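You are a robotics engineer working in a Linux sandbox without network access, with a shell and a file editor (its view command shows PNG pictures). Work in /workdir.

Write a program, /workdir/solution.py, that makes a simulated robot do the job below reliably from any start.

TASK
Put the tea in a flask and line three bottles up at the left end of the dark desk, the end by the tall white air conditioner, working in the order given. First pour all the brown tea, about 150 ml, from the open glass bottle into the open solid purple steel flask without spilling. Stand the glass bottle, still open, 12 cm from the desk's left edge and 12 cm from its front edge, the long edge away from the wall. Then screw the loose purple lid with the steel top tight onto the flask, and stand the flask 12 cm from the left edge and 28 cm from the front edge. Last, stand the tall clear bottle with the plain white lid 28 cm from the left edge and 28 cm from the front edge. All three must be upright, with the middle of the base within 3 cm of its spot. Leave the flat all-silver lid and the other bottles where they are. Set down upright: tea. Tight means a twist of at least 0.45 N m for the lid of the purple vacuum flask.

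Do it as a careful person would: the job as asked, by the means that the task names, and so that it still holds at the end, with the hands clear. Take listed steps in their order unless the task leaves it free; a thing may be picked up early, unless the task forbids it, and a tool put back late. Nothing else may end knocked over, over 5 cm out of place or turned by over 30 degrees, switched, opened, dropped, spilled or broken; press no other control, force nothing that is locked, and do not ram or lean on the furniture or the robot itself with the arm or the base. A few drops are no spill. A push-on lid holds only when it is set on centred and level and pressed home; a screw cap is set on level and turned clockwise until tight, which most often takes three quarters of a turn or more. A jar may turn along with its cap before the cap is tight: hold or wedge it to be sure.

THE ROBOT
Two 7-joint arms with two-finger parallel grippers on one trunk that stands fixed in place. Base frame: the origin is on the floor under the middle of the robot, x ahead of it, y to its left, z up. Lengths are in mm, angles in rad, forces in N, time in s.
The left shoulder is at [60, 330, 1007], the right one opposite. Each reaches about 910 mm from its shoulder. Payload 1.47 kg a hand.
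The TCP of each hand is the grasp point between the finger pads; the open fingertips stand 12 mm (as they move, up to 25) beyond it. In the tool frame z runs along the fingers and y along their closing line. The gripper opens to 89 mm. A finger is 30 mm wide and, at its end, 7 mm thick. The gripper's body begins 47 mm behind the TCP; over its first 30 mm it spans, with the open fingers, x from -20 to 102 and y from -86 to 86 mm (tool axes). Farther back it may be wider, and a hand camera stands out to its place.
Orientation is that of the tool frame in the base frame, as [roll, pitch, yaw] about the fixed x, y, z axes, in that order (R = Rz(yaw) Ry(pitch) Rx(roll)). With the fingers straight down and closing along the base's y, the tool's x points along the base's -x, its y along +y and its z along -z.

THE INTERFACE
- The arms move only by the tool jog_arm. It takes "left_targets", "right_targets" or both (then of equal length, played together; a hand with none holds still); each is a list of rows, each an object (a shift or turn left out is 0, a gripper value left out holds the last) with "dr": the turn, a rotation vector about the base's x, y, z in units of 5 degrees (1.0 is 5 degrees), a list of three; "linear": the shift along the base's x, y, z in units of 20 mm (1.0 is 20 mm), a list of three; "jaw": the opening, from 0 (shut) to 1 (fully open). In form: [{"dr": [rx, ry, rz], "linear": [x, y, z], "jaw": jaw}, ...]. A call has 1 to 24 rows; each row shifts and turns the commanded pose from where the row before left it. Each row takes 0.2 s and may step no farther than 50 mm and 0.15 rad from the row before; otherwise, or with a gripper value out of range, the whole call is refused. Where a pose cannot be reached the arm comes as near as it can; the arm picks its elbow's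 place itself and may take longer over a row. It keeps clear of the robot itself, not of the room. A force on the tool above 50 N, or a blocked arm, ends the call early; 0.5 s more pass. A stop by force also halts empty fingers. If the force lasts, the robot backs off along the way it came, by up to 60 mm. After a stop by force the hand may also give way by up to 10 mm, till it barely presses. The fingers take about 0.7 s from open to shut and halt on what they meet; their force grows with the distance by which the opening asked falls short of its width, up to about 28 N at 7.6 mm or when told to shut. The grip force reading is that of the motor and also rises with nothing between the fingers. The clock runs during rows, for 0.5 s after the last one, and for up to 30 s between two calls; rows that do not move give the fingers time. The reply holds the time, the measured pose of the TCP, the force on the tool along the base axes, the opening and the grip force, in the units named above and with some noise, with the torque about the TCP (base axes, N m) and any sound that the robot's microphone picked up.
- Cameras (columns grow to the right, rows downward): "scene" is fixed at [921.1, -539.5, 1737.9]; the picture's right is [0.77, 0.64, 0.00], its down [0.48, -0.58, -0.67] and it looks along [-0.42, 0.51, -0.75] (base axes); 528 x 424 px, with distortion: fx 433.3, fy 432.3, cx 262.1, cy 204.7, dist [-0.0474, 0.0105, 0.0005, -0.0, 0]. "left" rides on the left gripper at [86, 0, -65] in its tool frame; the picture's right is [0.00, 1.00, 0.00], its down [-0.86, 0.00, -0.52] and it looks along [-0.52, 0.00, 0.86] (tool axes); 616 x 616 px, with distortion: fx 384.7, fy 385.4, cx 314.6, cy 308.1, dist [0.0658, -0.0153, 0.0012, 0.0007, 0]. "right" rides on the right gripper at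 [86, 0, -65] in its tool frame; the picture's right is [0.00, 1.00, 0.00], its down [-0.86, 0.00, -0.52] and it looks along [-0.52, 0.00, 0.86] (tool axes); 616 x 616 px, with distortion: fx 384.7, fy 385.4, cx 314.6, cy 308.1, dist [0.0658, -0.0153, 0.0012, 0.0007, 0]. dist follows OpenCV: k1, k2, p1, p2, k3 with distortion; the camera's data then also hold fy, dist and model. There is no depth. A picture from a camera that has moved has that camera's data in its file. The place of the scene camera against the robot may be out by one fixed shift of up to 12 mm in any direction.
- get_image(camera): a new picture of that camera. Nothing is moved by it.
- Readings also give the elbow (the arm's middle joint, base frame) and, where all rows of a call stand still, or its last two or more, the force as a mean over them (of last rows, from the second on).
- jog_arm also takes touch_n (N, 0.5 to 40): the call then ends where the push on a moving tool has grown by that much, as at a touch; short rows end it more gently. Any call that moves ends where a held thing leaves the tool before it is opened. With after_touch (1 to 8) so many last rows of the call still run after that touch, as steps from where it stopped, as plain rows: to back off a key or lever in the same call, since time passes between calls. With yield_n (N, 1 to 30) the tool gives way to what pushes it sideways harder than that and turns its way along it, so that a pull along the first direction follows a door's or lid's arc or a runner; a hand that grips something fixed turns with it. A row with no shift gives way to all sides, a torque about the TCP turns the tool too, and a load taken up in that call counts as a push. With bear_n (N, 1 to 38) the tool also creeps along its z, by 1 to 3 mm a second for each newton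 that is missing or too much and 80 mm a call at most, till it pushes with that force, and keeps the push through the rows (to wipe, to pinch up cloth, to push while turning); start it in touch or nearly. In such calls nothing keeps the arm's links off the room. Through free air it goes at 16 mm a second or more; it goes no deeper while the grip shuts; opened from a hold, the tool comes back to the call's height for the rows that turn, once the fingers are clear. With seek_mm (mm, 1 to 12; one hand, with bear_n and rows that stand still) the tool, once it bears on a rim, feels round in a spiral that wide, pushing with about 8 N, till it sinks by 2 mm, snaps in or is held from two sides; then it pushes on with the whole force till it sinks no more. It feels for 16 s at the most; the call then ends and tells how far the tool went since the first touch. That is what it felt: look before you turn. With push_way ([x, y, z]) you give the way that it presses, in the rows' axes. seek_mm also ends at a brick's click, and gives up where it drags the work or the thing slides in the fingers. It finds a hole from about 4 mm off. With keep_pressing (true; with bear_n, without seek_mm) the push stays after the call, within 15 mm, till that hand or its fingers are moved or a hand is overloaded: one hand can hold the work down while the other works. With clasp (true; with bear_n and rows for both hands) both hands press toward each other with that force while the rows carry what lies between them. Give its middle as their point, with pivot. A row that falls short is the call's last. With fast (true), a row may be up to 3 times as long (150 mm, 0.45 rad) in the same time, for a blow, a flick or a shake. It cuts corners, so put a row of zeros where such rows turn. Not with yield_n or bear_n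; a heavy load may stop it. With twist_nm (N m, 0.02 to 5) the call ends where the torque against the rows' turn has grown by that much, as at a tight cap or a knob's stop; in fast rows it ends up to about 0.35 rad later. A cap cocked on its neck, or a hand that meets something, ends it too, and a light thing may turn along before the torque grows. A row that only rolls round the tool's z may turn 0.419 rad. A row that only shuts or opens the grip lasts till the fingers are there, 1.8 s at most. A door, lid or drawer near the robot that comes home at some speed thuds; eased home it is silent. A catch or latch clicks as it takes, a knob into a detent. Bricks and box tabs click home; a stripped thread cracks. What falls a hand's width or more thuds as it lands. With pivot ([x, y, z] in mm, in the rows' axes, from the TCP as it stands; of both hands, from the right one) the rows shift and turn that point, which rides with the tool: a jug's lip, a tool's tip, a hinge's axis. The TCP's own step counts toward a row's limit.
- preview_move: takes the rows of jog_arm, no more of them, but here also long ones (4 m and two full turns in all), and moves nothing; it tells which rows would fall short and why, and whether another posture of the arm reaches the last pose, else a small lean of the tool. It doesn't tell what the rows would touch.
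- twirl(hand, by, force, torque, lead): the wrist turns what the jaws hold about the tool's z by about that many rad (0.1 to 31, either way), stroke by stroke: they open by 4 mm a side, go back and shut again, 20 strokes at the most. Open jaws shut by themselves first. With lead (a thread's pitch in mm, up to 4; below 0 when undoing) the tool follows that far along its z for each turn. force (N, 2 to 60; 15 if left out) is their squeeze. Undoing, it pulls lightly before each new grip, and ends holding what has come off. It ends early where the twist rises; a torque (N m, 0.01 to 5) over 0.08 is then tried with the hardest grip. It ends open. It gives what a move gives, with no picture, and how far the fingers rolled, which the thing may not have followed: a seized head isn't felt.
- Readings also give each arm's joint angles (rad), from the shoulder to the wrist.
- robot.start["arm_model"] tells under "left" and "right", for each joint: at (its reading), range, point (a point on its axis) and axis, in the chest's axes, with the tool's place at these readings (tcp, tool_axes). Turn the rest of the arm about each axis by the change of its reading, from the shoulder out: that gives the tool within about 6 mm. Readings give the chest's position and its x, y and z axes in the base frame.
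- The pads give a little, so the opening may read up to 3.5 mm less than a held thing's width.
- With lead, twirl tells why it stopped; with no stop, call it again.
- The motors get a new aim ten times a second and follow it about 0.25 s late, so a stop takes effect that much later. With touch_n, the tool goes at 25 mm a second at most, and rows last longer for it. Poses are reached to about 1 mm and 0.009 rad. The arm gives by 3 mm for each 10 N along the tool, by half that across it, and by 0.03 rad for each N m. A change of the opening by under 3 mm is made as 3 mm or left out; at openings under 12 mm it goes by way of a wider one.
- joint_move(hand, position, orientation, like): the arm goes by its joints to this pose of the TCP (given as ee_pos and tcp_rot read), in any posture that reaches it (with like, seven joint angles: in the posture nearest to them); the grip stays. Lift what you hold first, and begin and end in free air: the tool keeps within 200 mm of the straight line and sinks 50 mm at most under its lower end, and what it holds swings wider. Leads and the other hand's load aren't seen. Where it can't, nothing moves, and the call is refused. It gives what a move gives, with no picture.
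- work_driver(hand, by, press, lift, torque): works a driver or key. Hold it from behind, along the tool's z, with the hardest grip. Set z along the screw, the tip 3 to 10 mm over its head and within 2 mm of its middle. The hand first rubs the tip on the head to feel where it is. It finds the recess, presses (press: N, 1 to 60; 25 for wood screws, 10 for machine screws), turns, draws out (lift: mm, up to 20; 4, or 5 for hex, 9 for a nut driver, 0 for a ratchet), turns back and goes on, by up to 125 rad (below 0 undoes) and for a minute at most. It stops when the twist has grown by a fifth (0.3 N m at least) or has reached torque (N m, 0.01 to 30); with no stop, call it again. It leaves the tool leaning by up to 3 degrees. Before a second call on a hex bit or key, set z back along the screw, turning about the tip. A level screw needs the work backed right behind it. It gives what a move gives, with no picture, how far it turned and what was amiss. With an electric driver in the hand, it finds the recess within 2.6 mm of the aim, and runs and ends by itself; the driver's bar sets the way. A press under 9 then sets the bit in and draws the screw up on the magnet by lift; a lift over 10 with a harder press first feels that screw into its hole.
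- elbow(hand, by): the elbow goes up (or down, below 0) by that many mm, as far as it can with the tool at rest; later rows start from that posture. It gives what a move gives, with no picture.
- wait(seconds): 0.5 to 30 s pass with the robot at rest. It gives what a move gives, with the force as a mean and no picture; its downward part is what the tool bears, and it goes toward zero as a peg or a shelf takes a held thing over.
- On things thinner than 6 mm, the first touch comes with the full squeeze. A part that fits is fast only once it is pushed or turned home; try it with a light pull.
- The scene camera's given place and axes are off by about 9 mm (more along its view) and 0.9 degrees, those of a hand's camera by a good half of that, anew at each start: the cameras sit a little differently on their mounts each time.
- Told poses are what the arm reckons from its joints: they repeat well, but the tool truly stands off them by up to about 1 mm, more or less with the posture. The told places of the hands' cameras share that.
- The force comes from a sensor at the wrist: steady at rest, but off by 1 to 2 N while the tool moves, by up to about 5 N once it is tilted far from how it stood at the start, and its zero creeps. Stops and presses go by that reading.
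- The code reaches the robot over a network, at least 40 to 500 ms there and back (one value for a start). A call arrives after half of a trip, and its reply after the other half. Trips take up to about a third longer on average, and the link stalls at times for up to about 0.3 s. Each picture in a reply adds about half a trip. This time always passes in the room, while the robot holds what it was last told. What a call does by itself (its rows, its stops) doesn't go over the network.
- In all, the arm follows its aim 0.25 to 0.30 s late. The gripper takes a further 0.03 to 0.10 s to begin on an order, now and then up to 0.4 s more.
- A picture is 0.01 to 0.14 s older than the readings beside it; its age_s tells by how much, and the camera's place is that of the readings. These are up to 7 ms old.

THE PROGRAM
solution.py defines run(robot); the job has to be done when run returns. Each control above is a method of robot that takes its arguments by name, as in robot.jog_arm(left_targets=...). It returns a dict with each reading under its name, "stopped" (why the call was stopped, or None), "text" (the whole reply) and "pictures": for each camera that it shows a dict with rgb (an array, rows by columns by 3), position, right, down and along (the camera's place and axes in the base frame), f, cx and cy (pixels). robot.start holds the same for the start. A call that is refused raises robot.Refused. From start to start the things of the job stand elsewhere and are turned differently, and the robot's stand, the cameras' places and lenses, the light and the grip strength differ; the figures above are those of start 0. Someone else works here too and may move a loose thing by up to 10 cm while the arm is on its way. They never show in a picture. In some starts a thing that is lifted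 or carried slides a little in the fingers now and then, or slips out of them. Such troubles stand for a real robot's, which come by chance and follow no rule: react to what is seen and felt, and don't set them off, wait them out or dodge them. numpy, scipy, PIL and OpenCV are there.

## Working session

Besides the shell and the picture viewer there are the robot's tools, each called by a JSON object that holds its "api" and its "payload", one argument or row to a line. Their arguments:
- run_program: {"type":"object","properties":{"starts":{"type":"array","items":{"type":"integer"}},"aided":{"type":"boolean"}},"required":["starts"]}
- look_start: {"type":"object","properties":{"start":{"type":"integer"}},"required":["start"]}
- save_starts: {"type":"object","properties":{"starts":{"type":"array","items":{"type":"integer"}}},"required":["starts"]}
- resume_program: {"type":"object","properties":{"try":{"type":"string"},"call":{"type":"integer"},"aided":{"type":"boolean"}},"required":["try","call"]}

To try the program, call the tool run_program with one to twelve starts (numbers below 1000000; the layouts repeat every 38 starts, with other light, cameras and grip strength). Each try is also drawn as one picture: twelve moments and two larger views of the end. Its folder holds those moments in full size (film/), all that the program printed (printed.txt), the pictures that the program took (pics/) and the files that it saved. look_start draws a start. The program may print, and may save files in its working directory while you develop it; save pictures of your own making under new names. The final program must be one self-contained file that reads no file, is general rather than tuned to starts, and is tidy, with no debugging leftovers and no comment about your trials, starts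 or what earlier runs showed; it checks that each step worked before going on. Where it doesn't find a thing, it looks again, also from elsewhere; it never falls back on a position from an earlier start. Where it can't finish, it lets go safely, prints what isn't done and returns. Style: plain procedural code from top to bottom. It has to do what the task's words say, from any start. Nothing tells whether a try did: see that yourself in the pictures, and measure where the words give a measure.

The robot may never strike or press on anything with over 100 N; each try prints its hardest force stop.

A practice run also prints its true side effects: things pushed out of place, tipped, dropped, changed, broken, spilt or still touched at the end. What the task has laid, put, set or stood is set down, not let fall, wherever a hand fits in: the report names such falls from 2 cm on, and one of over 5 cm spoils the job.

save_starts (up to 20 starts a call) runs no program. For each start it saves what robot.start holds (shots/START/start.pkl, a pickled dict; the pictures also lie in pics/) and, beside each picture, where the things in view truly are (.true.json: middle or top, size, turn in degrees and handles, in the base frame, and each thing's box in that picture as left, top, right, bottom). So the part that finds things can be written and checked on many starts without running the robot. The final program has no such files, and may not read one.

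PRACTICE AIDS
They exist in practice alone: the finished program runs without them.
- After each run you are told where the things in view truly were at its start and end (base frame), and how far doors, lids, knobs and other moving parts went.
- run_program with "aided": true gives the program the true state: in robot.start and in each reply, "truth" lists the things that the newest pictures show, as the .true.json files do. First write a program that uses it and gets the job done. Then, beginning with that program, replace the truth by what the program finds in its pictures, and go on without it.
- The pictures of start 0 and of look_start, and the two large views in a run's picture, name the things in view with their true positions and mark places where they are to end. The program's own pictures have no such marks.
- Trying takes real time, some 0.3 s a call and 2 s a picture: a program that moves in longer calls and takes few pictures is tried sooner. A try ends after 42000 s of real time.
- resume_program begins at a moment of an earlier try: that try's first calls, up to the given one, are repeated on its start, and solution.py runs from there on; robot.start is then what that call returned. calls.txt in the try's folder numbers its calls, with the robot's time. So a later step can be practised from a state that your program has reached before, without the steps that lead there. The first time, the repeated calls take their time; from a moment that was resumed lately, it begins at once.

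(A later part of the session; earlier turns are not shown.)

View /workdir/dev/scene_1.png

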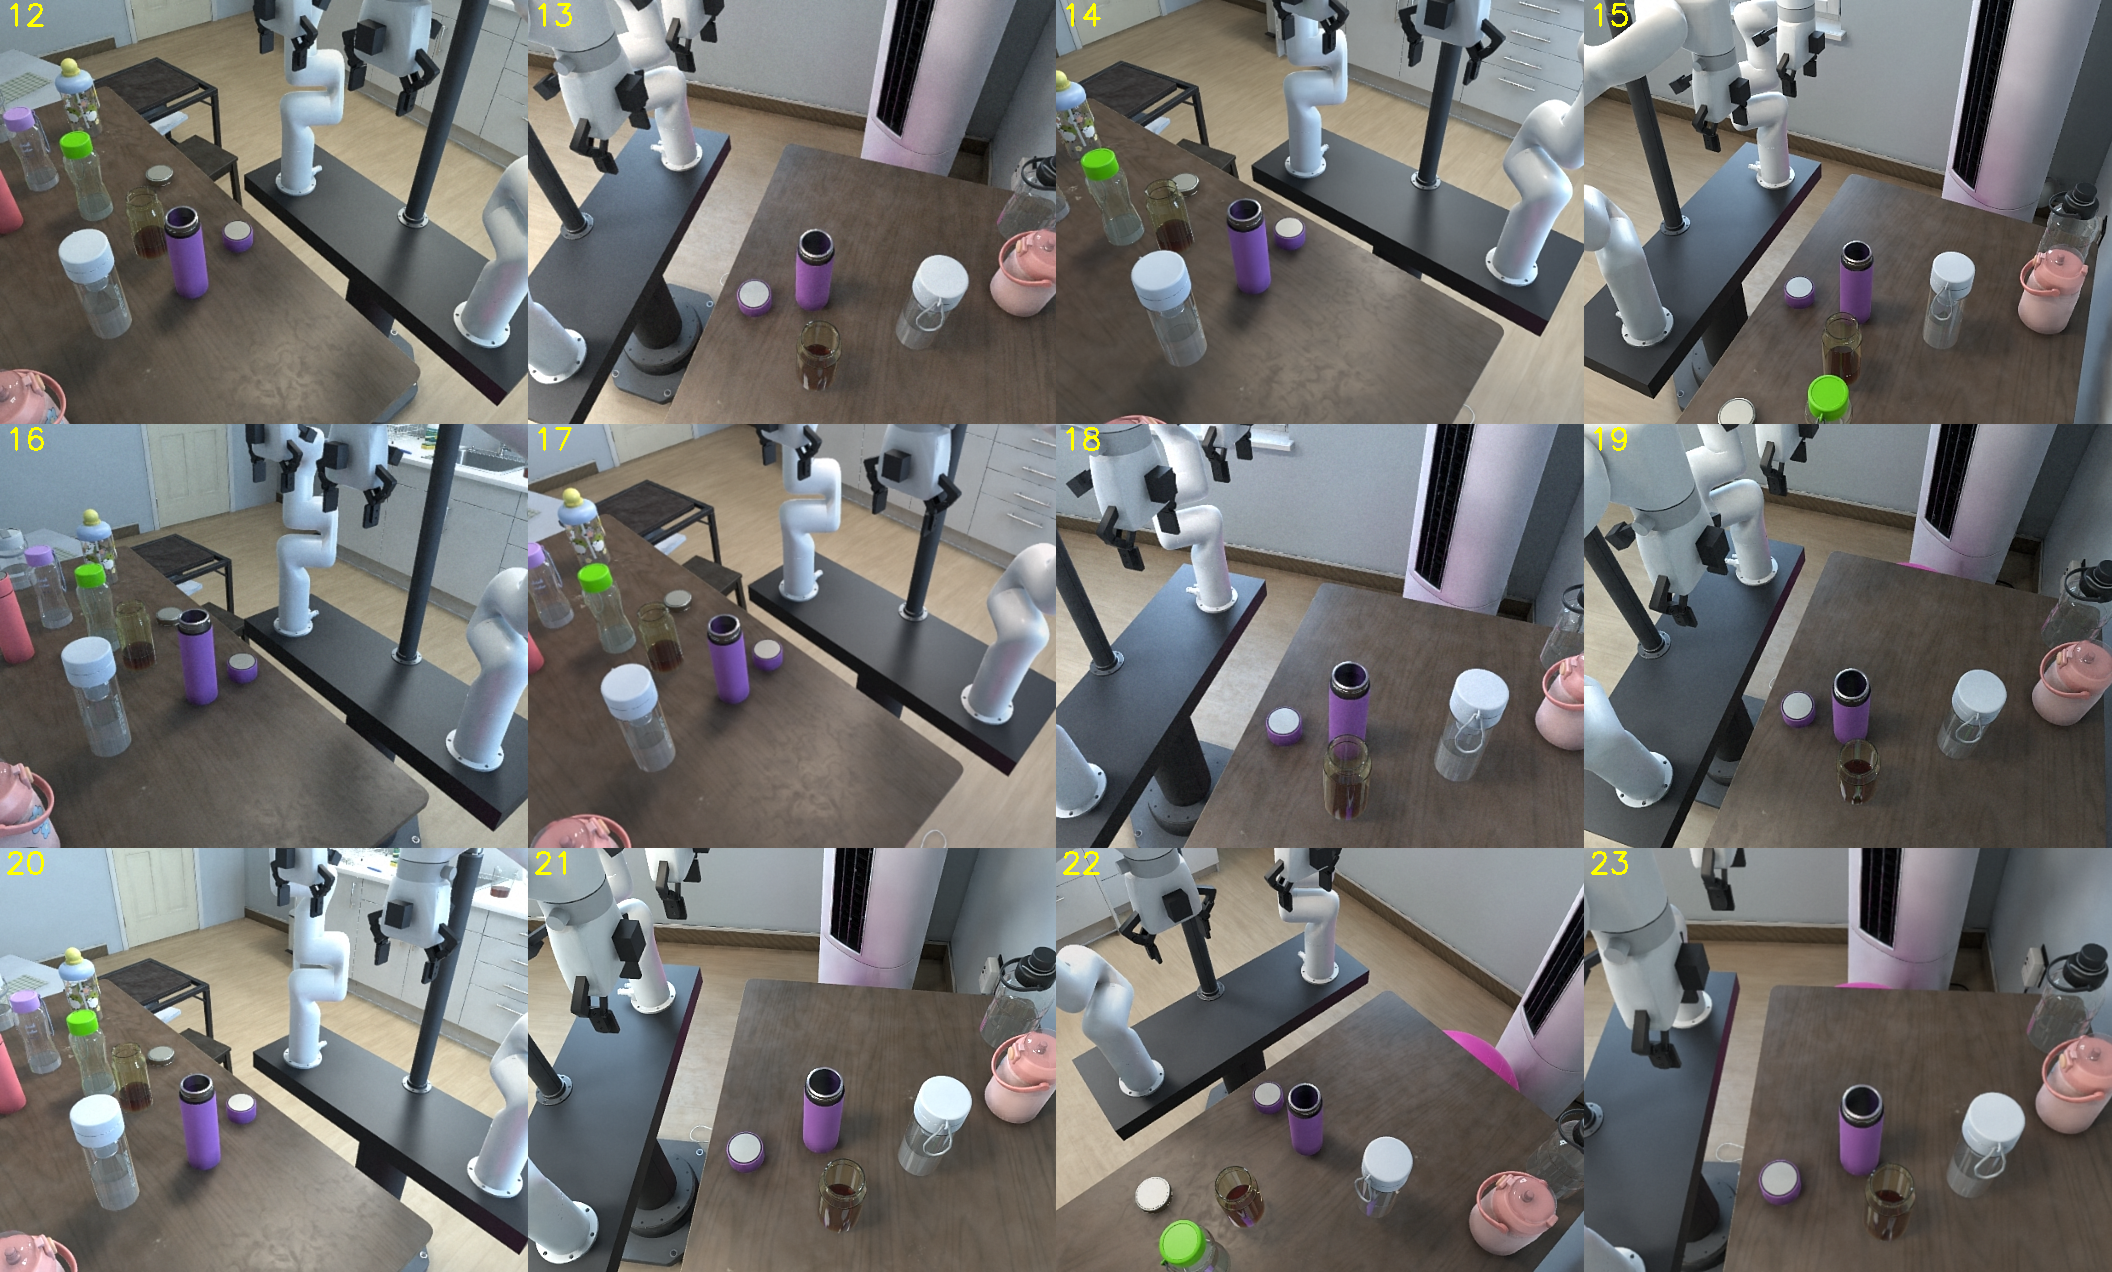

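View /workdir/dev/right_0.png

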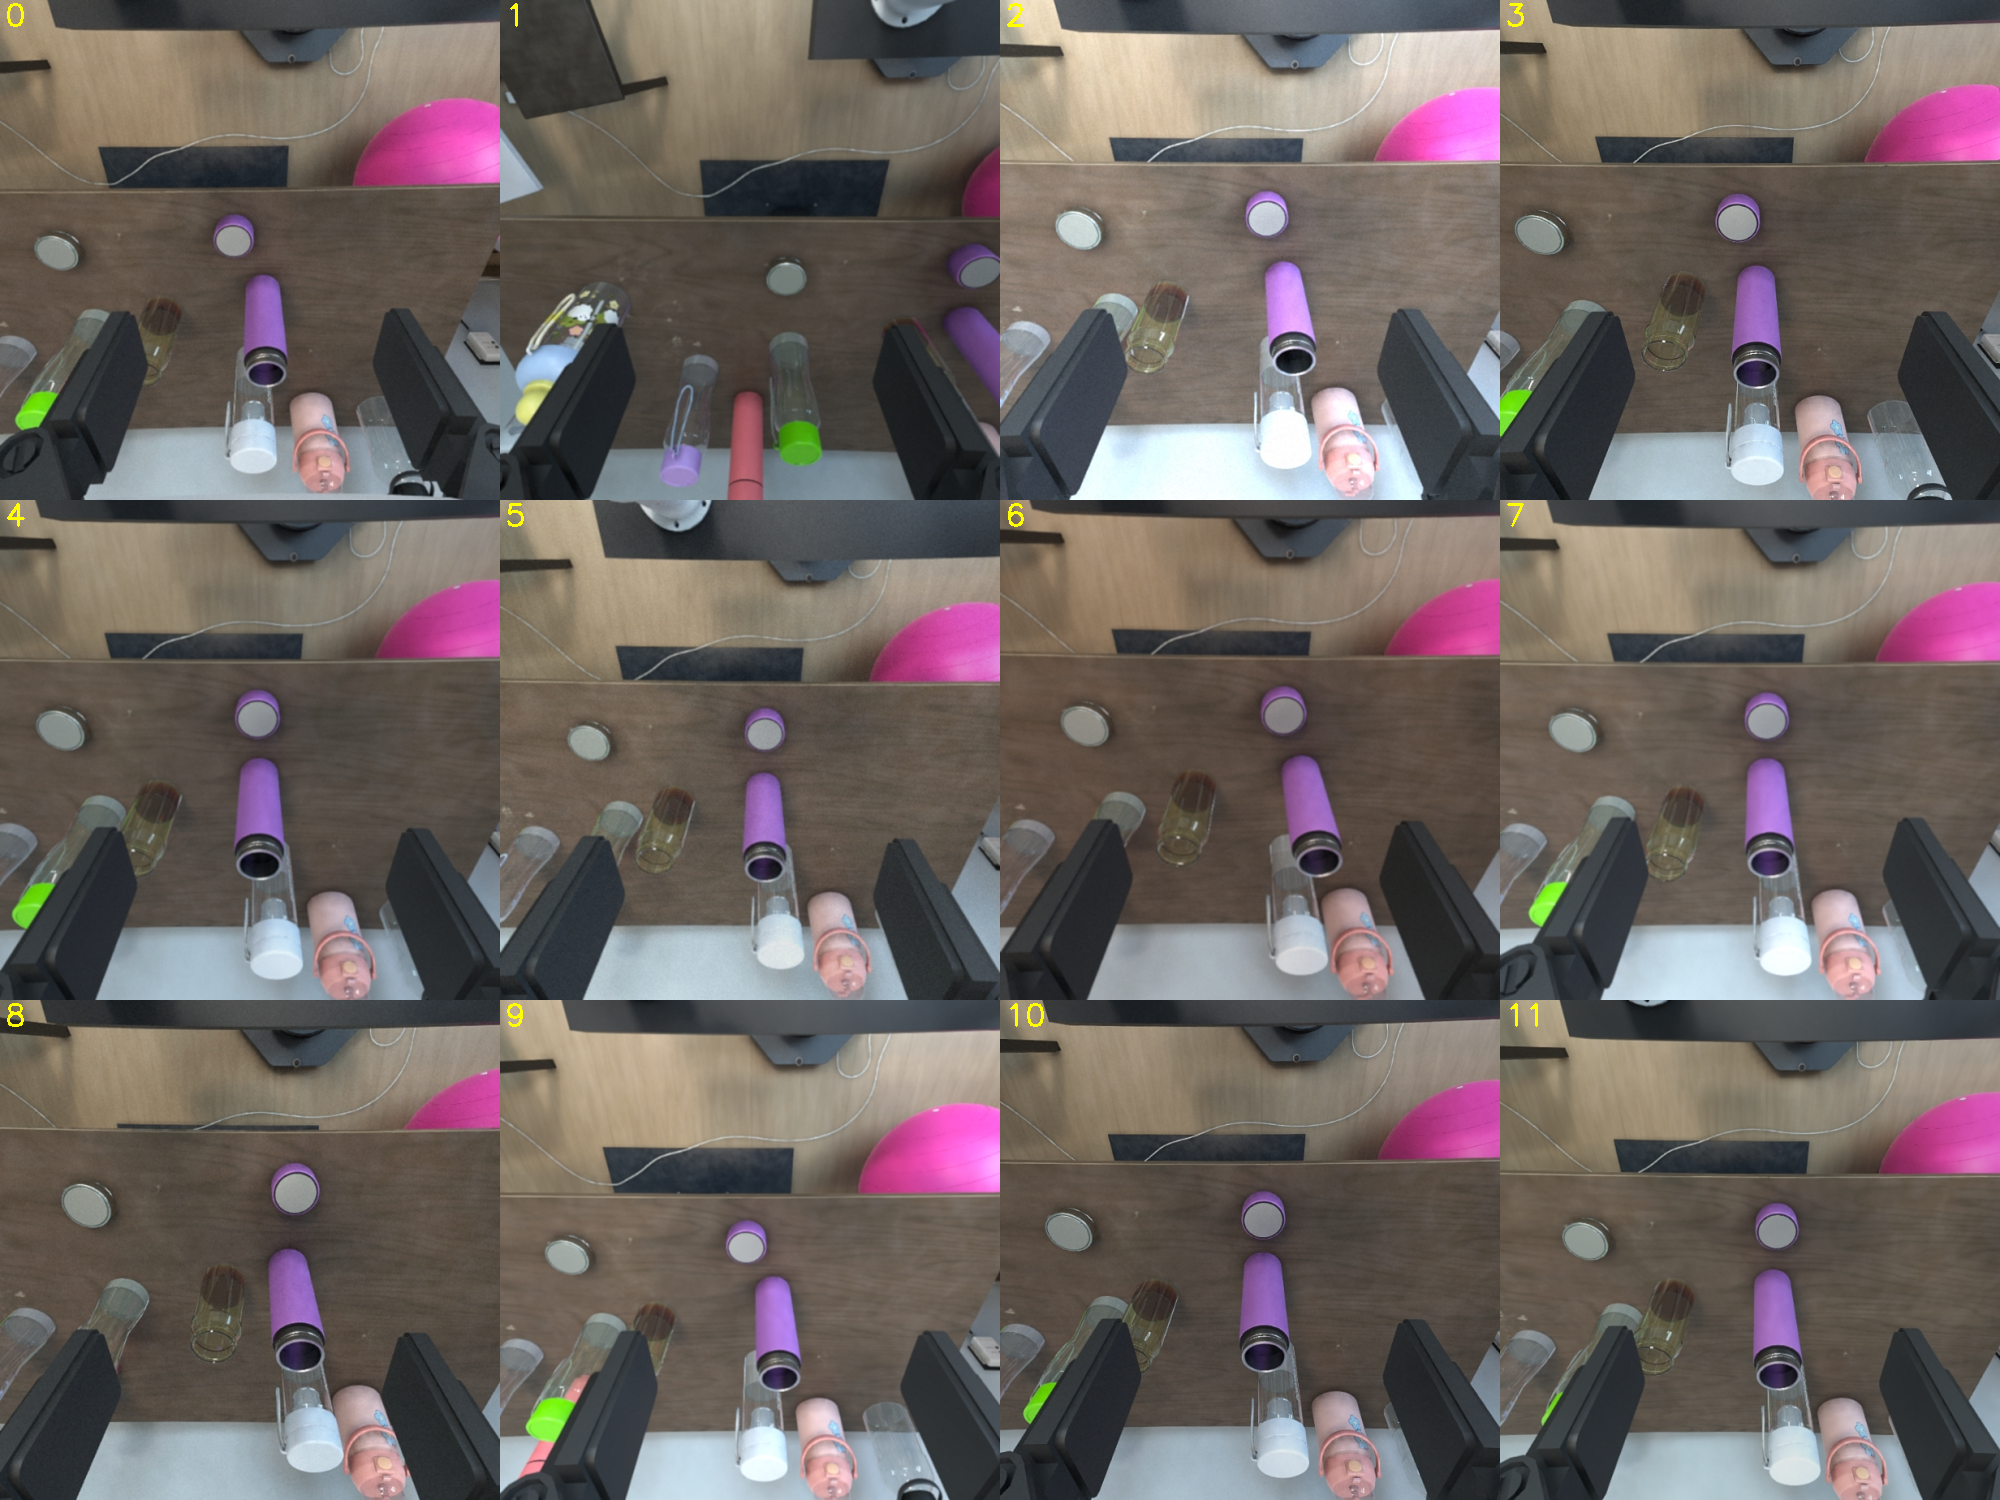

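```bash
cd /workdir; cat > dev/kin.py <<'E'
import numpy as np, pickle, cv2
from scipy.spatial.transform import Rotation as Rot
def load(i): return pickle.load(open(f'/workdir/shots/{i}/start.pkl','rb'))
def ray(p,uv):
    K=np.array([[p['f'],0,p['cx']],[0,p['fy'],p['cy']],[0,0,1.]])
    n=cv2.undistortPoints(np.array(uv,float).reshape(-1,1,2),K,np.array(p['dist'],float)).reshape(-1,2)
    R=np.array([p['right'],p['down'],p['along']]).T
    return np.c_[n,np.ones(len(n))]@R.T
def onz(p,uv,z):
    d=ray(p,uv); o=np.array(p['position'])
    return o+d*((z-o[2])/d[:,2])[:,None]
def fk(m,q,chest=np.array([0,0,1007.])):
    R=np.eye(3);t=np.zeros(3);P=[];A=[]
    for i in range(7):
        p=np.array(m['point'][i]);a=np.array(m['axis'][i]);a=a/np.linalg.norm(a)
        P.append(R@p+t+chest);A.append(R@a)
        Ri=Rot.from_rotvec(a*(q[i]-m['at'][i])).as_matrix()
        t=R@(p-Ri@p)+t;R=R@Ri
    return R@np.array(m['tcp'])+t+chest,R@np.array(m['tool_axes']).T,np.array(P),np.array(A)
if __name__=='__main__':
    np.set_printoptions(precision=3,suppress=True)
    s=load(0)
    print(onz(s['pictures']['left'],[(10,229),(300,229),(460,228),(475,245),(440,400),(410,535),(240,537)],875))
    print(onz(s['pictures']['right'],[(10,237),(300,233),(600,229),(72,311),(288,297)],875))
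    for h in ('left','right'):
        p,R,P,A=fk(s['arm_model'][h],np.zeros(7))
        print(h,p);print(R);print(P);print(A)
E
python3 dev/kin.py
python3 - <<'E'
import cv2,numpy as np
a=cv2.imread('/workdir/shots/3/pics/000_right.png')[230:616,130:470]
b=cv2.imread('/workdir/shots/9/pics/000_scene.png')[170:424,180:528]
cv2.imwrite('/workdir/dev/z.png',np.hstack([cv2.resize(a,None,fx=2.5,fy=2.5,interpolation=cv2.INTER_CUBIC),cv2.resize(b,(1322,965),interpolation=cv2.INTER_CUBIC)]))
E
```

```text
[[ 395.092 -296.91   875.   ]
 [ 392.597   66.596  875.   ]
 [ 392.365  270.989  875.   ]
 [ 415.52   294.82   875.   ]
 [ 691.097  294.912  875.   ]
 [1085.323  291.184  875.   ]
 [1094.382  -78.742  875.   ]]
[[ 394.544 -544.872  875.   ]
 [ 386.258 -159.542  875.   ]
 [ 383.716  235.815  875.   ]
 [ 510.02  -502.876  875.   ]
 [ 486.016 -179.519  875.   ]]
left [ -40.879  330.023 1889.27 ]
[[-1. -0.  0.]
 [ 0. -1. -0.]
 [ 0. -0.  1.]]
[[  60.     330.    1007.   ]
 [  60.     330.    1007.   ]
 [  59.978  330.025 1299.967]
 [ 112.49   329.947 1300.015]
 [  35.049  329.993 1642.507]
 [  35.049  329.993 1642.507]
 [ -40.912  330.016 1739.47 ]]
[[ 0.  0. -1.]
 [ 0.  1.  0.]
 [ 0. -0. -1.]
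 [ 0.  1. -0.]
 [ 0. -0. -1.]
 [ 0.  1. -0.]
 [-0.  0. -1.]]
right [ -41.143 -330.04  1889.43 ]
[[-1.  0.  0.]
 [-0. -1. -0.]
 [-0. -0.  1.]]
[[  60.    -330.    1007.   ]
 [  60.    -330.    1007.   ]
 [  59.978 -330.001 1300.037]
 [ 112.463 -329.968 1300.006]
 [  34.963 -329.944 1642.563]
 [  34.963 -329.944 1642.563]
 [ -41.056 -330.022 1739.63 ]]
[[ 0.  0.  1.]
 [-0.  1.  0.]
 [-0. -0.  1.]
 [ 0.  1. -0.]
 [-0.  0.  1.]
 [-0.  1.  0.]
 [ 0. -0.  1.]]
```

View /workdir/dev/z.png

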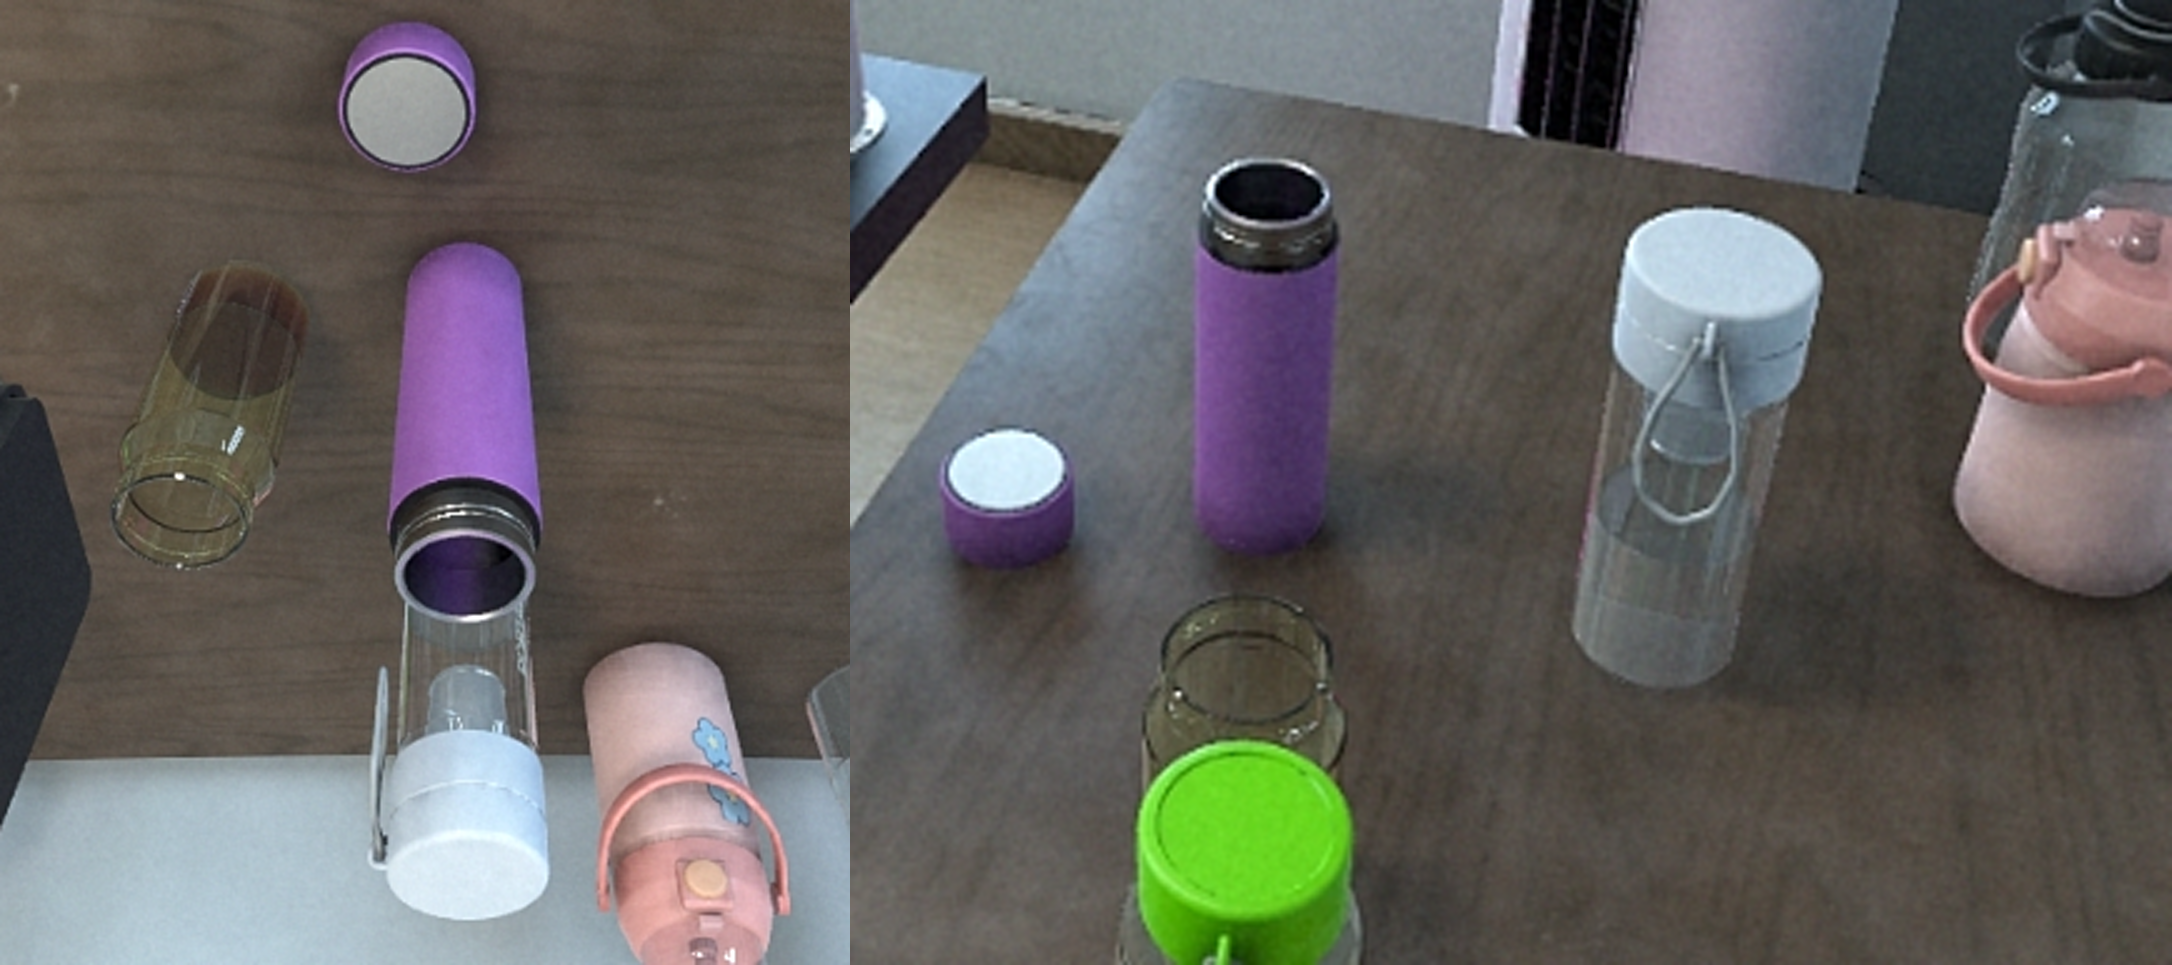

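```bash
cd /workdir; cat > dev/post.py <<'E'
import sys; sys.path.insert(0,'/workdir/dev')
from kin import *
np.set_printoptions(precision=2,suppress=True,linewidth=200)
s=load(0);M=s['arm_model']
def side(yaw,pitch=0,roll=0):
    z=np.array([np.cos(yaw)*np.cos(pitch),np.sin(yaw)*np.cos(pitch),-np.sin(pitch)])
    y=np.array([np.sin(yaw),-np.cos(yaw),0]);x=np.cross(y,z)
    return np.c_[x,y,z]@Rot.from_rotvec([0,0,roll]).as_matrix()
def ik(m,p,R,q0,it=60):
    q=np.array(q0,float);lo,hi=np.array(m['range']).T
    for k in range(it):
        t,T,P,A=fk(m,q)
        e=np.r_[(p-t)/300,Rot.from_matrix(R@T.T).as_rotvec()]
        if np.abs(e).max()<1e-4: return q,True
        J=np.r_[np.cross(A,t-P).T/300,A.T]
        dq=J.T@np.linalg.solve(J@J.T+1e-3*np.eye(6),e)
        q=np.clip(q+dq*min(1,.4/np.abs(dq).max()),lo,hi)
    return q,False
if __name__=='__main__':
    rng=np.random.default_rng(0)
    m=M['right'];lo,hi=np.array(m['range']).T
    p=np.array([600,-300,965.]);R=side(0.1)
    out=[]
    for k in range(150):
        q,ok=ik(m,p,R,rng.uniform(lo,hi))
        if ok:
            t,T,P,A=fk(m,q)
            if P[3][2]>1000 and q[1]<2 and abs(q[0])<2 and abs(q[2])<2: out.append((P[3][1],q,P[3],P[4]))
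    for o in sorted(out,key=lambda o:o[0]): print(o[1],o[2].round(),o[3].round())
E
python3 dev/post.py
```

```text
[ 1.53 -1.37 -1.67  2.56  2.97  0.86  1.87] [ 100. -620. 1061.] [ 362. -397.  987.]
[ 1.54 -1.23 -1.66  2.57  2.97  0.88  2.01] [ 104. -609. 1100.] [ 361. -393.  997.]
[-1.59  1.15  1.48  2.57  2.97  0.89  2.09] [ 106. -600. 1123.] [ 361. -390. 1003.]
[-1.05  1.2   1.23  2.57 -0.17 -1.4  -1.07] [ 242. -548. 1096.] [ 348. -258.  929.]
[-1.02  1.14  1.19  2.57 -0.17 -1.41 -0.99] [ 244. -538. 1113.] [ 348. -261.  923.]
[ 1.59 -0.69 -1.64  2.59  2.98  0.97  2.53] [ 115. -519. 1230.] [ 359. -368. 1027.]
[-0.92  0.96  1.05  2.56 -0.17 -1.44 -0.78] [ 251. -504. 1155.] [ 349. -272.  911.]
[-0.85  0.87  0.96  2.55 -0.16 -1.45 -0.67] [ 253. -483. 1173.] [ 350. -278.  905.]
[-0.77  0.8   0.87  2.55 -0.15 -1.46 -0.57] [ 255. -465. 1187.] [ 350. -284.  901.]
[-0.58  0.68  0.65  2.54 -0.13 -1.49 -0.38] [ 258. -421. 1209.] [ 352. -296.  894.]
[ 1.69 -0.14 -1.68  2.6   3.04  1.04  3.05] [ 117. -370. 1296.] [ 355. -331. 1041.]
[-1.45  0.14  1.46  2.6   3.04  1.04  3.05] [ 117. -370. 1296.] [ 355. -331. 1041.]
[ 0.19  0.57 -0.18  2.53 -0.07 -1.53  0.1 ] [ 260. -302. 1226.] [ 355. -332.  889.]
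[ 0.33  0.59 -0.34  2.53 -0.05 -1.53  0.19] [ 259. -280. 1223.] [ 356. -339.  890.]
[ 0.65  0.7  -0.69  2.53 -0.02 -1.54  0.43] [ 256. -224. 1205.] [ 357. -356.  896.]
[ 0.81  0.82 -0.89  2.53  0.01 -1.54  0.6 ] [ 252. -186. 1183.] [ 359. -367.  902.]
[ 0.97  0.99 -1.08  2.53  0.05 -1.53  0.83] [ 245. -143. 1146.] [ 360. -380.  914.]
[ 0.97  1.   -1.08  2.53  0.05 -1.53  0.84] [ 245. -141. 1143.] [ 360. -381.  914.]
[ 1.09  1.24 -1.25  2.53  0.09 -1.52  1.12] [ 236. -103. 1086.] [ 361. -393.  932.]
[-2.   -1.44  1.79  2.54  0.12 -1.5   1.34] [ 228.  -85. 1034.] [ 362. -398.  947.]
[ 1.67  1.19 -1.48  2.6  -3.04  1.04 -2.  ] [  85.  -52. 1110.] [ 347. -256.  997.]
[ 1.69  1.37 -1.47  2.6  -3.02  1.02 -1.83] [  79.  -38. 1059.] [ 347. -252.  985.]
[ 1.69  1.44 -1.46  2.6  -3.01  1.01 -1.77] [  76.  -35. 1040.] [ 347. -251.  980.]
[ 1.7   1.52 -1.45  2.59 -3.    1.   -1.69] [  74.  -33. 1015.] [ 347. -250.  974.]
```

```bash
cd /workdir; cat > dev/base.py <<'E'
import numpy as np, cv2, pickle
from scipy.spatial.transform import Rotation as Rot
np.set_printoptions(precision=2,suppress=True,linewidth=200)
S={}
def side(yaw,pitch=0,roll=0):
    z=np.array([np.cos(yaw)*np.cos(pitch),np.sin(yaw)*np.cos(pitch),-np.sin(pitch)])
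    y=np.array([np.sin(yaw),-np.cos(yaw),0]);x=np.cross(y,z)
    return np.c_[x,y,z]@Rot.from_rotvec([0,0,roll]).as_matrix()
def pose(h):
    r=S['r'];return np.array(r[h+'_ee_pos']),Rot.from_euler('xyz',r[h+'_tcp_rot']).as_matrix()
def note(r,h,tag=''):
    S['r']=r
    print(tag,h,'t',r['time'],'p',r[h+'_ee_pos'],'q',np.array(r[h+'_joint angles']),'el',r[h+'_elbow'],'F',r[h+'_force'],'T',r[h+'_torque'],'w',r[h+'_gripper_width'],r[h+'_grasp_force'],'STOP' if r['stopped'] else '',r['stopped'] or '', list(r.get('pictures',{})))
    return r
def move(h,p,R=None,jaw=None,step=40,turn=.12,tag='',**kw):
    p0,R0=pose(h);R=R0 if R is None else R
    d=np.array(p,float)-p0;w=Rot.from_matrix(R@R0.T).as_rotvec()
    n=int(max(1,np.ceil(np.linalg.norm(d)/step),np.ceil(np.linalg.norm(w)/turn)))
    row={'linear':list(d/n/20),'dr':list(np.degrees(w)/n/5)}
    if jaw is not None: row['jaw']=jaw
    while n>0:
        k=min(n,24);n-=k
        r=note(S['robot'].jog_arm(**{h+'_targets':[row]*k},**kw),h,tag)
        if r['stopped']: break
    return r
def jmove(h,p,R,like=None,tag=''):
    kw={} if like is None else {'like':[float(x) for x in like]}
    return note(S['robot'].joint_move(hand=h,position=[float(x) for x in p],orientation=[float(x) for x in Rot.from_matrix(R).as_euler('xyz')],**kw),h,'J '+tag)
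def grip(h,jaw):
    return note(S['robot'].jog_arm(**{h+'_targets':[{'jaw':jaw}]}),h,'grip')
SH=[]
def pic(c,tag=''):
    r=S['robot'].get_image(camera=c);S['r']={**S['r'],**r}
    SH.append((tag,c,{k:v for k,v in r.items()}))
    pickle.dump(SH,open('shots.pkl','wb'))
    return r
def truth(name,r=None):
    for t in (r or S['r']).get('truth',[]):
        if t['name'].startswith(name): return t
E
cat dev/base.py > solution.py; cat >> solution.py <<'E'
def run(robot):
    S['robot']=robot;S['r']=robot.start
    print(robot.start.get('truth'))
    print([a for a in dir(robot) if not a.startswith('_')])
    r=move('left',[330,330,1290]); print(r['text']); print(r.keys())
    r=pic('left','corner'); print(r['text']); print(r.keys())
    jmove('left',[480,330,1250],side(0.5,0.3))
    pic('left','ac');pic('scene')
    move('left',[480,330,1250],side(0.0,0.5));pic('left','ac2')
    jmove('right',[480,-340,1200],side(0.1),like=[1.59,-0.69,-1.64,2.59,2.98,0.97,2.53])
    pic('right','r1');pic('scene')
    move('right',[480,-340,1100],side(0.1));
    move('right',[480,-340,965],side(0.1));pic('right','r2');pic('scene')
    move('right',[540,-350,965],side(0.1));pic('right','r3')
    move('right',[540,-350,1200],side(0.1));
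    move('right',[600,-250,1200],side(0.2));
    move('right',[600,-250,1200],side(0.2,0,-1));
    move('right',[600,-250,1200],side(0.2,0,-2.1));pic('scene')
    move('right',[600,-250,1200],side(0.2,0,0));
    move('right',[500,-100,1200],side(0.5,0,0));
    move('right',[513,100,1200],side(0.8,0,0));
    move('right',[513,100,965],side(0.8,0,0));pic('scene')
    r=note(robot.elbow(hand='right',by=-100),'right','elbow');print(r['text'])
    move('right',[470,60,965],side(0.8,0,0));pic('scene')
    print(robot.preview_move(right_targets=[{'linear':[30,0,0]}]))
E
```

```text
(no output)
```

{"api": "run_program", "payload": {
  "starts": [0],
  "aided": true
}}

```text
start 0: the program ran to its end; ended at 44 s after 30 calls; force stops 0; side effects: none; picture: runs/003_start0/film.png
truly, at the start (base frame, mm): yellow glass tea bottle middle [654.0, -338.0, 956.0], turned 101.0 degrees; purple vacuum flask middle [603.0, -128.0, 977.0], turned 20.0 degrees; desk top [746.0, -400.0, 875.0], turned -90.0 degrees; clear bottle with the white lid middle [800.0, -150.0, 976.0], turned -90.0 degrees
truly, at the end (base frame, mm): yellow glass tea bottle middle [654.0, -338.0, 956.0], turned 101.0 degrees; purple vacuum flask middle [603.0, -128.0, 977.0], turned 20.0 degrees; desk top [746.0, -400.0, 875.0], turned -90.0 degrees; clear bottle with the white lid middle [800.0, -150.0, 976.0], turned -90.0 degrees; lid of the purple vacuum flask middle [470.0, -180.0, 893.0], turned -90.0 degrees; lid of the clear bottle with the white lid middle [800.0, -155.0, 1053.0], turned -90.0 degrees; loop of the white bottle middle [800.0, -199.0, 1040.0]
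truly, parts that move: catch button of the pink jug slides from 0 (shut) to 3 (open) mm: -0 at the start, -0 to -0 on the way, -0 at the end; stiff handle of the pink jug turns from -30 (shut) to 90 (open) degrees: -30.9 at the start, -30.9 to -30.9 on the way, -30.9 at the end
 -381.1, 1298.9] F [0.0, -0.1, 0.2] T [-0.01, 0.02, 0.01] w 88.9 0.1   []
time: 41.4
left_ee_pos: [479.9, 330.1, 1250.6]
left_tcp_rot: [-3.136, -1.073, -0.007]
left_force: [0.1, 0.0, -0.4]
left_torque: [-0.02, -0.05, 0.0]
left_gripper_width: 88.9
left_grasp_force: 0.2
left_joint angles: [0.651, -0.929, -0.424, 2.391, -0.874, 0.658, 0.62]
left_elbow: [-91.0, 471.7, 1220.9]
right_ee_pos: [550.2, -100.5, 1145.1]
right_tcp_rot: [1.861, -1.543, 1.78]
right_force: [0.0, -0.1, 0.2]
right_torque: [-0.01, 0.02, 0.01]
right_gripper_width: 88.9
right_grasp_force: 0.1
right_joint angles: [0.775, -0.356, -0.332, 2.351, 3.056, 0.431, 3.079]
right_elbow: [32.0, -381.1, 1298.9]
right hand out of reach, approached as far as the arm can: row 1
chest position: [0.0, -0.1, 1006.9]
chest axes: [[1.0, 0.0, 0.0], [0.0, 1.0, 0.0], [0.0, 0.0, 1.0]]
 right t 43.6 p [469.9, 59.3, 964.5] q [ 2.56 -0.32 -1.85  2.51  3.03  1.01  2.89] el [176.2, -345.0, 1281.1] F [0.3, 0.0, 0.0] T [0.0, 0.0, 0.03] w 88.9 0.0   []
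{'stopped': None, 'text': 'right hand would fall short: row 1 (row 1: joint 1, 7 at its end (1 is at the shoulder); short by 250.0 mm and 0.0 rad; no clear posture reaches the last pose from here)', 'right hand would fall short': 'row 1 (row 1: joint 1, 7 at its end (1 is at the shoulder); short by 250.0 mm and 0.0 rad; no clear posture reaches the last pose from here)', 'truth': [{'name': 'yellow glass tea bottle', 'centre': [654.0, -338.0, 956.0], 'size': [78.0, 78.0, 162.0], 'yaw': 101.0, 'tilt': 0, 'foot_top_z': [875.0, 1037.0]}, {'name': 'purple vacuum flask', 'centre': [603.0, -128.0, 977.0], 'size': [69.0, 69.0, 204.0], 'yaw': 20.0, 'tilt': 0, 'foot_top_z': [875.0, 1079.0]}, {'name': 'desk', 'top': [746.0, -400.0, 875.0], 'size': [1340.0, 660.0], 'yaw': -90.0}, {'name': 'clear bottle with the white lid', 'centre': [800.0, -150.0, 976.0], 'size': [78.0, 78.0, 202.0], 'yaw': -90.0, 'tilt': 0, 'foot_top_z': [875.0, 1077.0]}, {'name': 'lid of the purple vacuum flask', 'centre': [470.0, -180.0, 893.0], 'size': [69.0, 69.0, 36.0], 'yaw': -90.0, 'tilt': 0, 'foot_top_z': [875.0, 911.0]}, {'name': 'lid of the clear bottle with the white lid', 'centre': [800.0, -155.0, 1053.0], 'size': [91.0, 82.0, 100.0], 'yaw': -90.0, 'tilt': 0, 'foot_top_z': [1003.0, 1103.0]}, {'name': 'loop of the white bottle', 'centre': [800.0, -199.0, 1040.0], 'corners': [[820.0, -199.0, 1027.0], [820.0, -199.0, 1027.0], [780.0, -199.0, 1027.0], [780.0, -199.0, 1027.0]], 'top_z': 1087.0}], 'pictures': {}}
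```

```bash
cd /workdir; ls -R runs/003_start0 | head -60; cut -c1-330 runs/003_start0/printed.txt; cat runs/003_start0/calls.txt | cut -c1-150 | head -40
```

```text
runs/003_start0:
calls.txt
film
film.png
pics
printed.txt
shots.pkl
solution.py

runs/003_start0/film:
00_0s.png
01_8s.png
02_9s.png
03_18s.png
04_18s.png
05_22s.png
06_32s.png
07_32s.png
08_38s.png
09_40s.png
10_44s.png
11_44s.png

runs/003_start0/pics:
000_left.json
000_left.png
000_right.json
000_right.png
000_scene.json
000_scene.png
002_left.json
002_left.png
005_left.json
005_left.png
006_scene.json
006_scene.png
008_left.json
008_left.png
011_right.json
011_right.png
012_scene.json
012_scene.png
015_right.json
015_right.png
016_scene.json
016_scene.png
018_right.json
018_right.png
025_scene.json
025_scene.png
031_scene.json
031_scene.png
034_scene.json
034_scene.png
[{'name': 'yellow glass tea bottle', 'centre': [654.0, -338.0, 956.0], 'size': [78.0, 78.0, 162.0], 'yaw': 101.0, 'tilt': 0, 'foot_top_z': [875.0, 1037.0]}, {'name': 'purple vacuum flask', 'centre': [603.0, -128.0, 977.0], 'size': [69.0, 69.0, 204.0], 'yaw': 20.0, 'tilt': 0, 'foot_top_z': [875.0, 1079.0]}, {'name': 'desk', 'top'
['Refused', 'start']
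 left t 2.1 p [329.5, 330.2, 1289.8] q [ 0.5  -0.42 -0.28  1.43 -0.13  2.11 -2.97] el [3.1, 378.0, 1295.0] F [0.0, -0.3, 0.1] T [0.04, -0.01, 0.0] w 88.9 0.0   []
time: 2.1
left_ee_pos: [329.5, 330.2, 1289.8]
left_tcp_rot: [-3.138, 0.0, 3.138]
left_force: [0.0, -0.3, 0.1]
left_torque: [0.04, -0.01, 0.0]
left_gripper_width: 88.9
left_grasp_force: 0.0
left_joint angles: [0.499, -0.421, -0.281, 1.433, -0.127, 2.11, -2.971]
left_elbow: [3.1, 378.0, 1295.0]
right_ee_pos: [288.2, -140.2, 1311.2]
right_tcp_rot: [3.141, 0.0, 3.14]
right_force: [-0.1, -0.1, 0.2]
right_torque: [0.0, -0.01, -0.01]
right_gripper_width: 88.9
right_grasp_force: 0.0
right_joint angles: [0.81, -0.251, -0.079, 1.236, -0.023, 2.155, -2.419]
right_elbow: [48.0, -349.0, 1303.8]
left joints allow a turn about the tool's z of: [1.222, -6.283]
chest position: [0.0, -0.2, 1006.9]
chest axes: [[1.0, 0.0, 0.0], [0.0, 1.0, 0.0001], [0.0, -0.0001, 1.0]]
dict_keys(['stopped', 'text', 'time', 'left_ee_pos', 'left_tcp_rot', 'left_force', 'left_torque', 'left_gripper_width', 'left_grasp_force', 'left_joint angles', 'left_elbow', 'right_ee_pos', 'right_tcp_rot', 'right_force', 'right_torque', 'right_gripper_width', 'right_grasp_force', 'right_joint angles', 'right_elbow', "left join
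taken
dict_keys(['stopped', 'text', 'taken', 'truth', 'pictures'])
J  left t 8.1 p [479.8, 329.8, 1249.7] q [ 0.25 -0.77  0.02  2.41 -1.2   0.79  1.36] el [-101.9, 370.9, 1253.8] F [0.2, 0.0, -0.5] T [0.04, -0.02, 0.04] w 88.9 0.0   []
 left t 10.4 p [480.0, 329.7, 1250.3] q [ 0.65 -0.93 -0.42  2.39 -0.87  0.66  0.62] el [-90.0, 472.0, 1221.2] F [0.1, 0.2, -0.2] T [-0.03, -0.02, -0.03] w 88.9 0.0   []
J  right t 17.6 p [480.5, -340.1, 1199.9] q [ 0.3  -0.84 -0.31  2.51  3.08  0.12  2.98] el [-112.2, -400.9, 1239.2] F [0.1, 0.1, -0.1] T [0.0, 0.0, -0.01] w 88.9 0.1   []
 right t 19.6 p [479.5, -340.1, 1099.6] q [ 0.34 -0.84 -0.43  2.78  2.99  0.4   2.96] el [-108.2, -412.0, 1238.2] F [-0.1, 0.0, 0.2] T [-0.01, 0.02, -0.01] w 88.9 0.1   []
 right t 21.1 p [479.6, -339.9, 965.6] q [ 0.75 -0.67 -1.09  2.97  2.78  0.89  2.76] el [-27.9, -475.9, 1251.0] F [0.0, 0.1, 0.0] T [0.0, 0.03, -0.01] w 88.9 0.2   []
 right t 22.7 p [540.5, -349.6, 964.9] q [ 1.14 -0.64 -1.41  2.76  2.8   0.9   2.7 ] el [37.0, -504.1, 1247.1] F [-0.1, -0.1, 0.2] T [0.01, 0.02, 0.02] w 88.9 0.0   []
 right t 25.1 p [539.4, -350.5, 1200.3] q [ 0.48 -0.65 -0.48  2.37  3.05  0.2   2.94] el [-55.0, -416.9, 1267.8] F [-0.1, -0.3, 0.0] T [0.0, 0.0, 0.03] w 88.9 0.0   []
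 right t 26.5 p [585.6, -276.6, 1198.7] q [ 0.5  -0.44 -0.37  2.26  3.06  0.27  3.06] el [-2.0, -385.0, 1293.1] F [0.0, 0.0, 0.0] T [0.0, 0.0, -0.01] w 88.9 0.0   []
 right t 29.0 p [600.1, -249.8, 1200.3] q [ 0.2  -0.35 -0.05  2.21  2.99  0.29  2.27] el [9.9, -343.0, 1299.9] F [-0.3, -0.1, 0.1] T [0.0, 0.01, 0.0] w 88.9 0.1   []
 right t 31.8 p [599.8, -249.7, 1199.9] q [-0.09 -0.36  0.22  2.23  2.87  0.32  1.38] el [5.1, -314.1, 1299.0] F [-0.1, 0.0, -0.2] T [0.0, -0.03, -0.01] w 88.9 0.1   []
 right t 36.4 p [600.5, -250.8, 1199.7] q [ 0.48 -0.37 -0.31  2.21  3.06  0.29  3.06] el [16.0, -371.0, 1298.1] F [0.0, 0.1, -0.2] T [0.0, -0.02, 0.0] w 88.9 0.0   []
 right t 37.5 p [567.4, -201.9, 1198.6] q [ 0.53 -0.44 -0.27  2.27  3.05  0.27  3.07] el [-2.0, -382.1, 1293.0] F [-0.1, 0.1, 0.1] T [0.0, 0.01, -0.01] w 88.9 0.0   []
 right t 38.7 p [560.3, -157.4, 1197.6] q [ 0.65 -0.42 -0.29  2.26  3.05  0.27  3.08] el [9.0, -386.8, 1294.9] F [0.5, -0.2, 0.4] T [-0.01, 0.04, 0.03] w 88.9 0.1   []
 right t 40.0 p [550.3, -100.4, 1145.0] q [ 0.78 -0.35 -0.33  2.35  3.06  0.43  3.08] el [32.0, -381.1, 1298.9] F [0.1, 0.1, 0.4] T [-0.01, 0.05, -0.01] w 88.9 0.1   []
elbow right t 41.4 p [550.2, -100.5, 1145.1] q [ 0.78 -0.36 -0.33  2.35  3.06  0.43  3.08] el [32.0, -381.1, 1298.9] F [0.0, -0.1, 0.2] T [-0.01, 0.02, 0.01] w 88.9 0.1   []
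time: 41.4
left_ee_pos: [479.9, 330.1, 1250.6]
left_tcp_rot: [-3.136, -1.073, -0.007]
left_force: [0.1, 0.0, -0.4]
left_torque: [-0.02, -0.05, 0.0]
left_gripper_width: 88.9
left_grasp_force: 0.2
left_joint angles: [0.651, -0.929, -0.424, 2.391, -0.874, 0.658, 0.62]
left_elbow: [-91.0, 471.7, 1220.9]
right_ee_pos: [550.2, -100.5, 1145.1]
right_tcp_rot: [1.861, -1.543, 1.78]
right_force: [0.0, -0.1, 0.2]
right_torque: [-0.01, 0.02, 0.01]
right_gripper_width: 88.9
right_grasp_force: 0.1
right_joint angles: [0.775, -0.356, -0.332, 2.351, 3.056, 0.431, 3.079]
right_elbow: [32.0, -381.1, 1298.9]
right hand out of reach, approached as far as the arm can: row 1
chest position: [0.0, -0.1, 1006.9]
chest axes: [[1.0, 0.0, 0.0], [0.0, 1.0, 0.0], [0.0, 0.0, 1.0]]
 right t 43.6 p [469.9, 59.3, 964.5] q [ 2.56 -0.32 -1.85  2.51  3.03  1.01  2.89] el [176.2, -345.0, 1281.1] F [0.3, 0.0, 0.0] T [0.0, 0.0, 0.03] w 88.9 0.0   []
{'stopped': None, 'text': 'right hand would fall short: row 1 (row 1: joint 1, 7 at its end (1 is at the shoulder); short by 250.0 mm and 0.0 rad; no clear posture reaches the last pose from here)', 'right hand would fall short': 'row 1 (row 1: joint 1, 7 at its end (1 is at the shoulder); short by 250.0 mm and 0.0 rad; no clear
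1 2.1 s jog_arm
2 2.2 s get_image
3 8.1 s joint_move
4 8.3 s get_image
5 8.6 s get_image
6 10.4 s jog_arm
7 10.5 s get_image
8 17.6 s joint_move
9 17.8 s get_image
10 18.0 s get_image
11 19.6 s jog_arm
12 21.1 s jog_arm
13 21.2 s get_image
14 21.5 s get_image
15 22.7 s jog_arm
16 22.9 s get_image
17 25.1 s jog_arm
18 26.5 s jog_arm
19 29.0 s jog_arm
20 31.8 s jog_arm
21 31.9 s get_image
22 36.4 s jog_arm
23 37.5 s jog_arm
24 38.7 s jog_arm
25 40.0 s jog_arm
26 40.2 s get_image
27 41.4 s elbow
28 43.6 s jog_arm
29 43.8 s get_image
30 44.1 s preview_move
```

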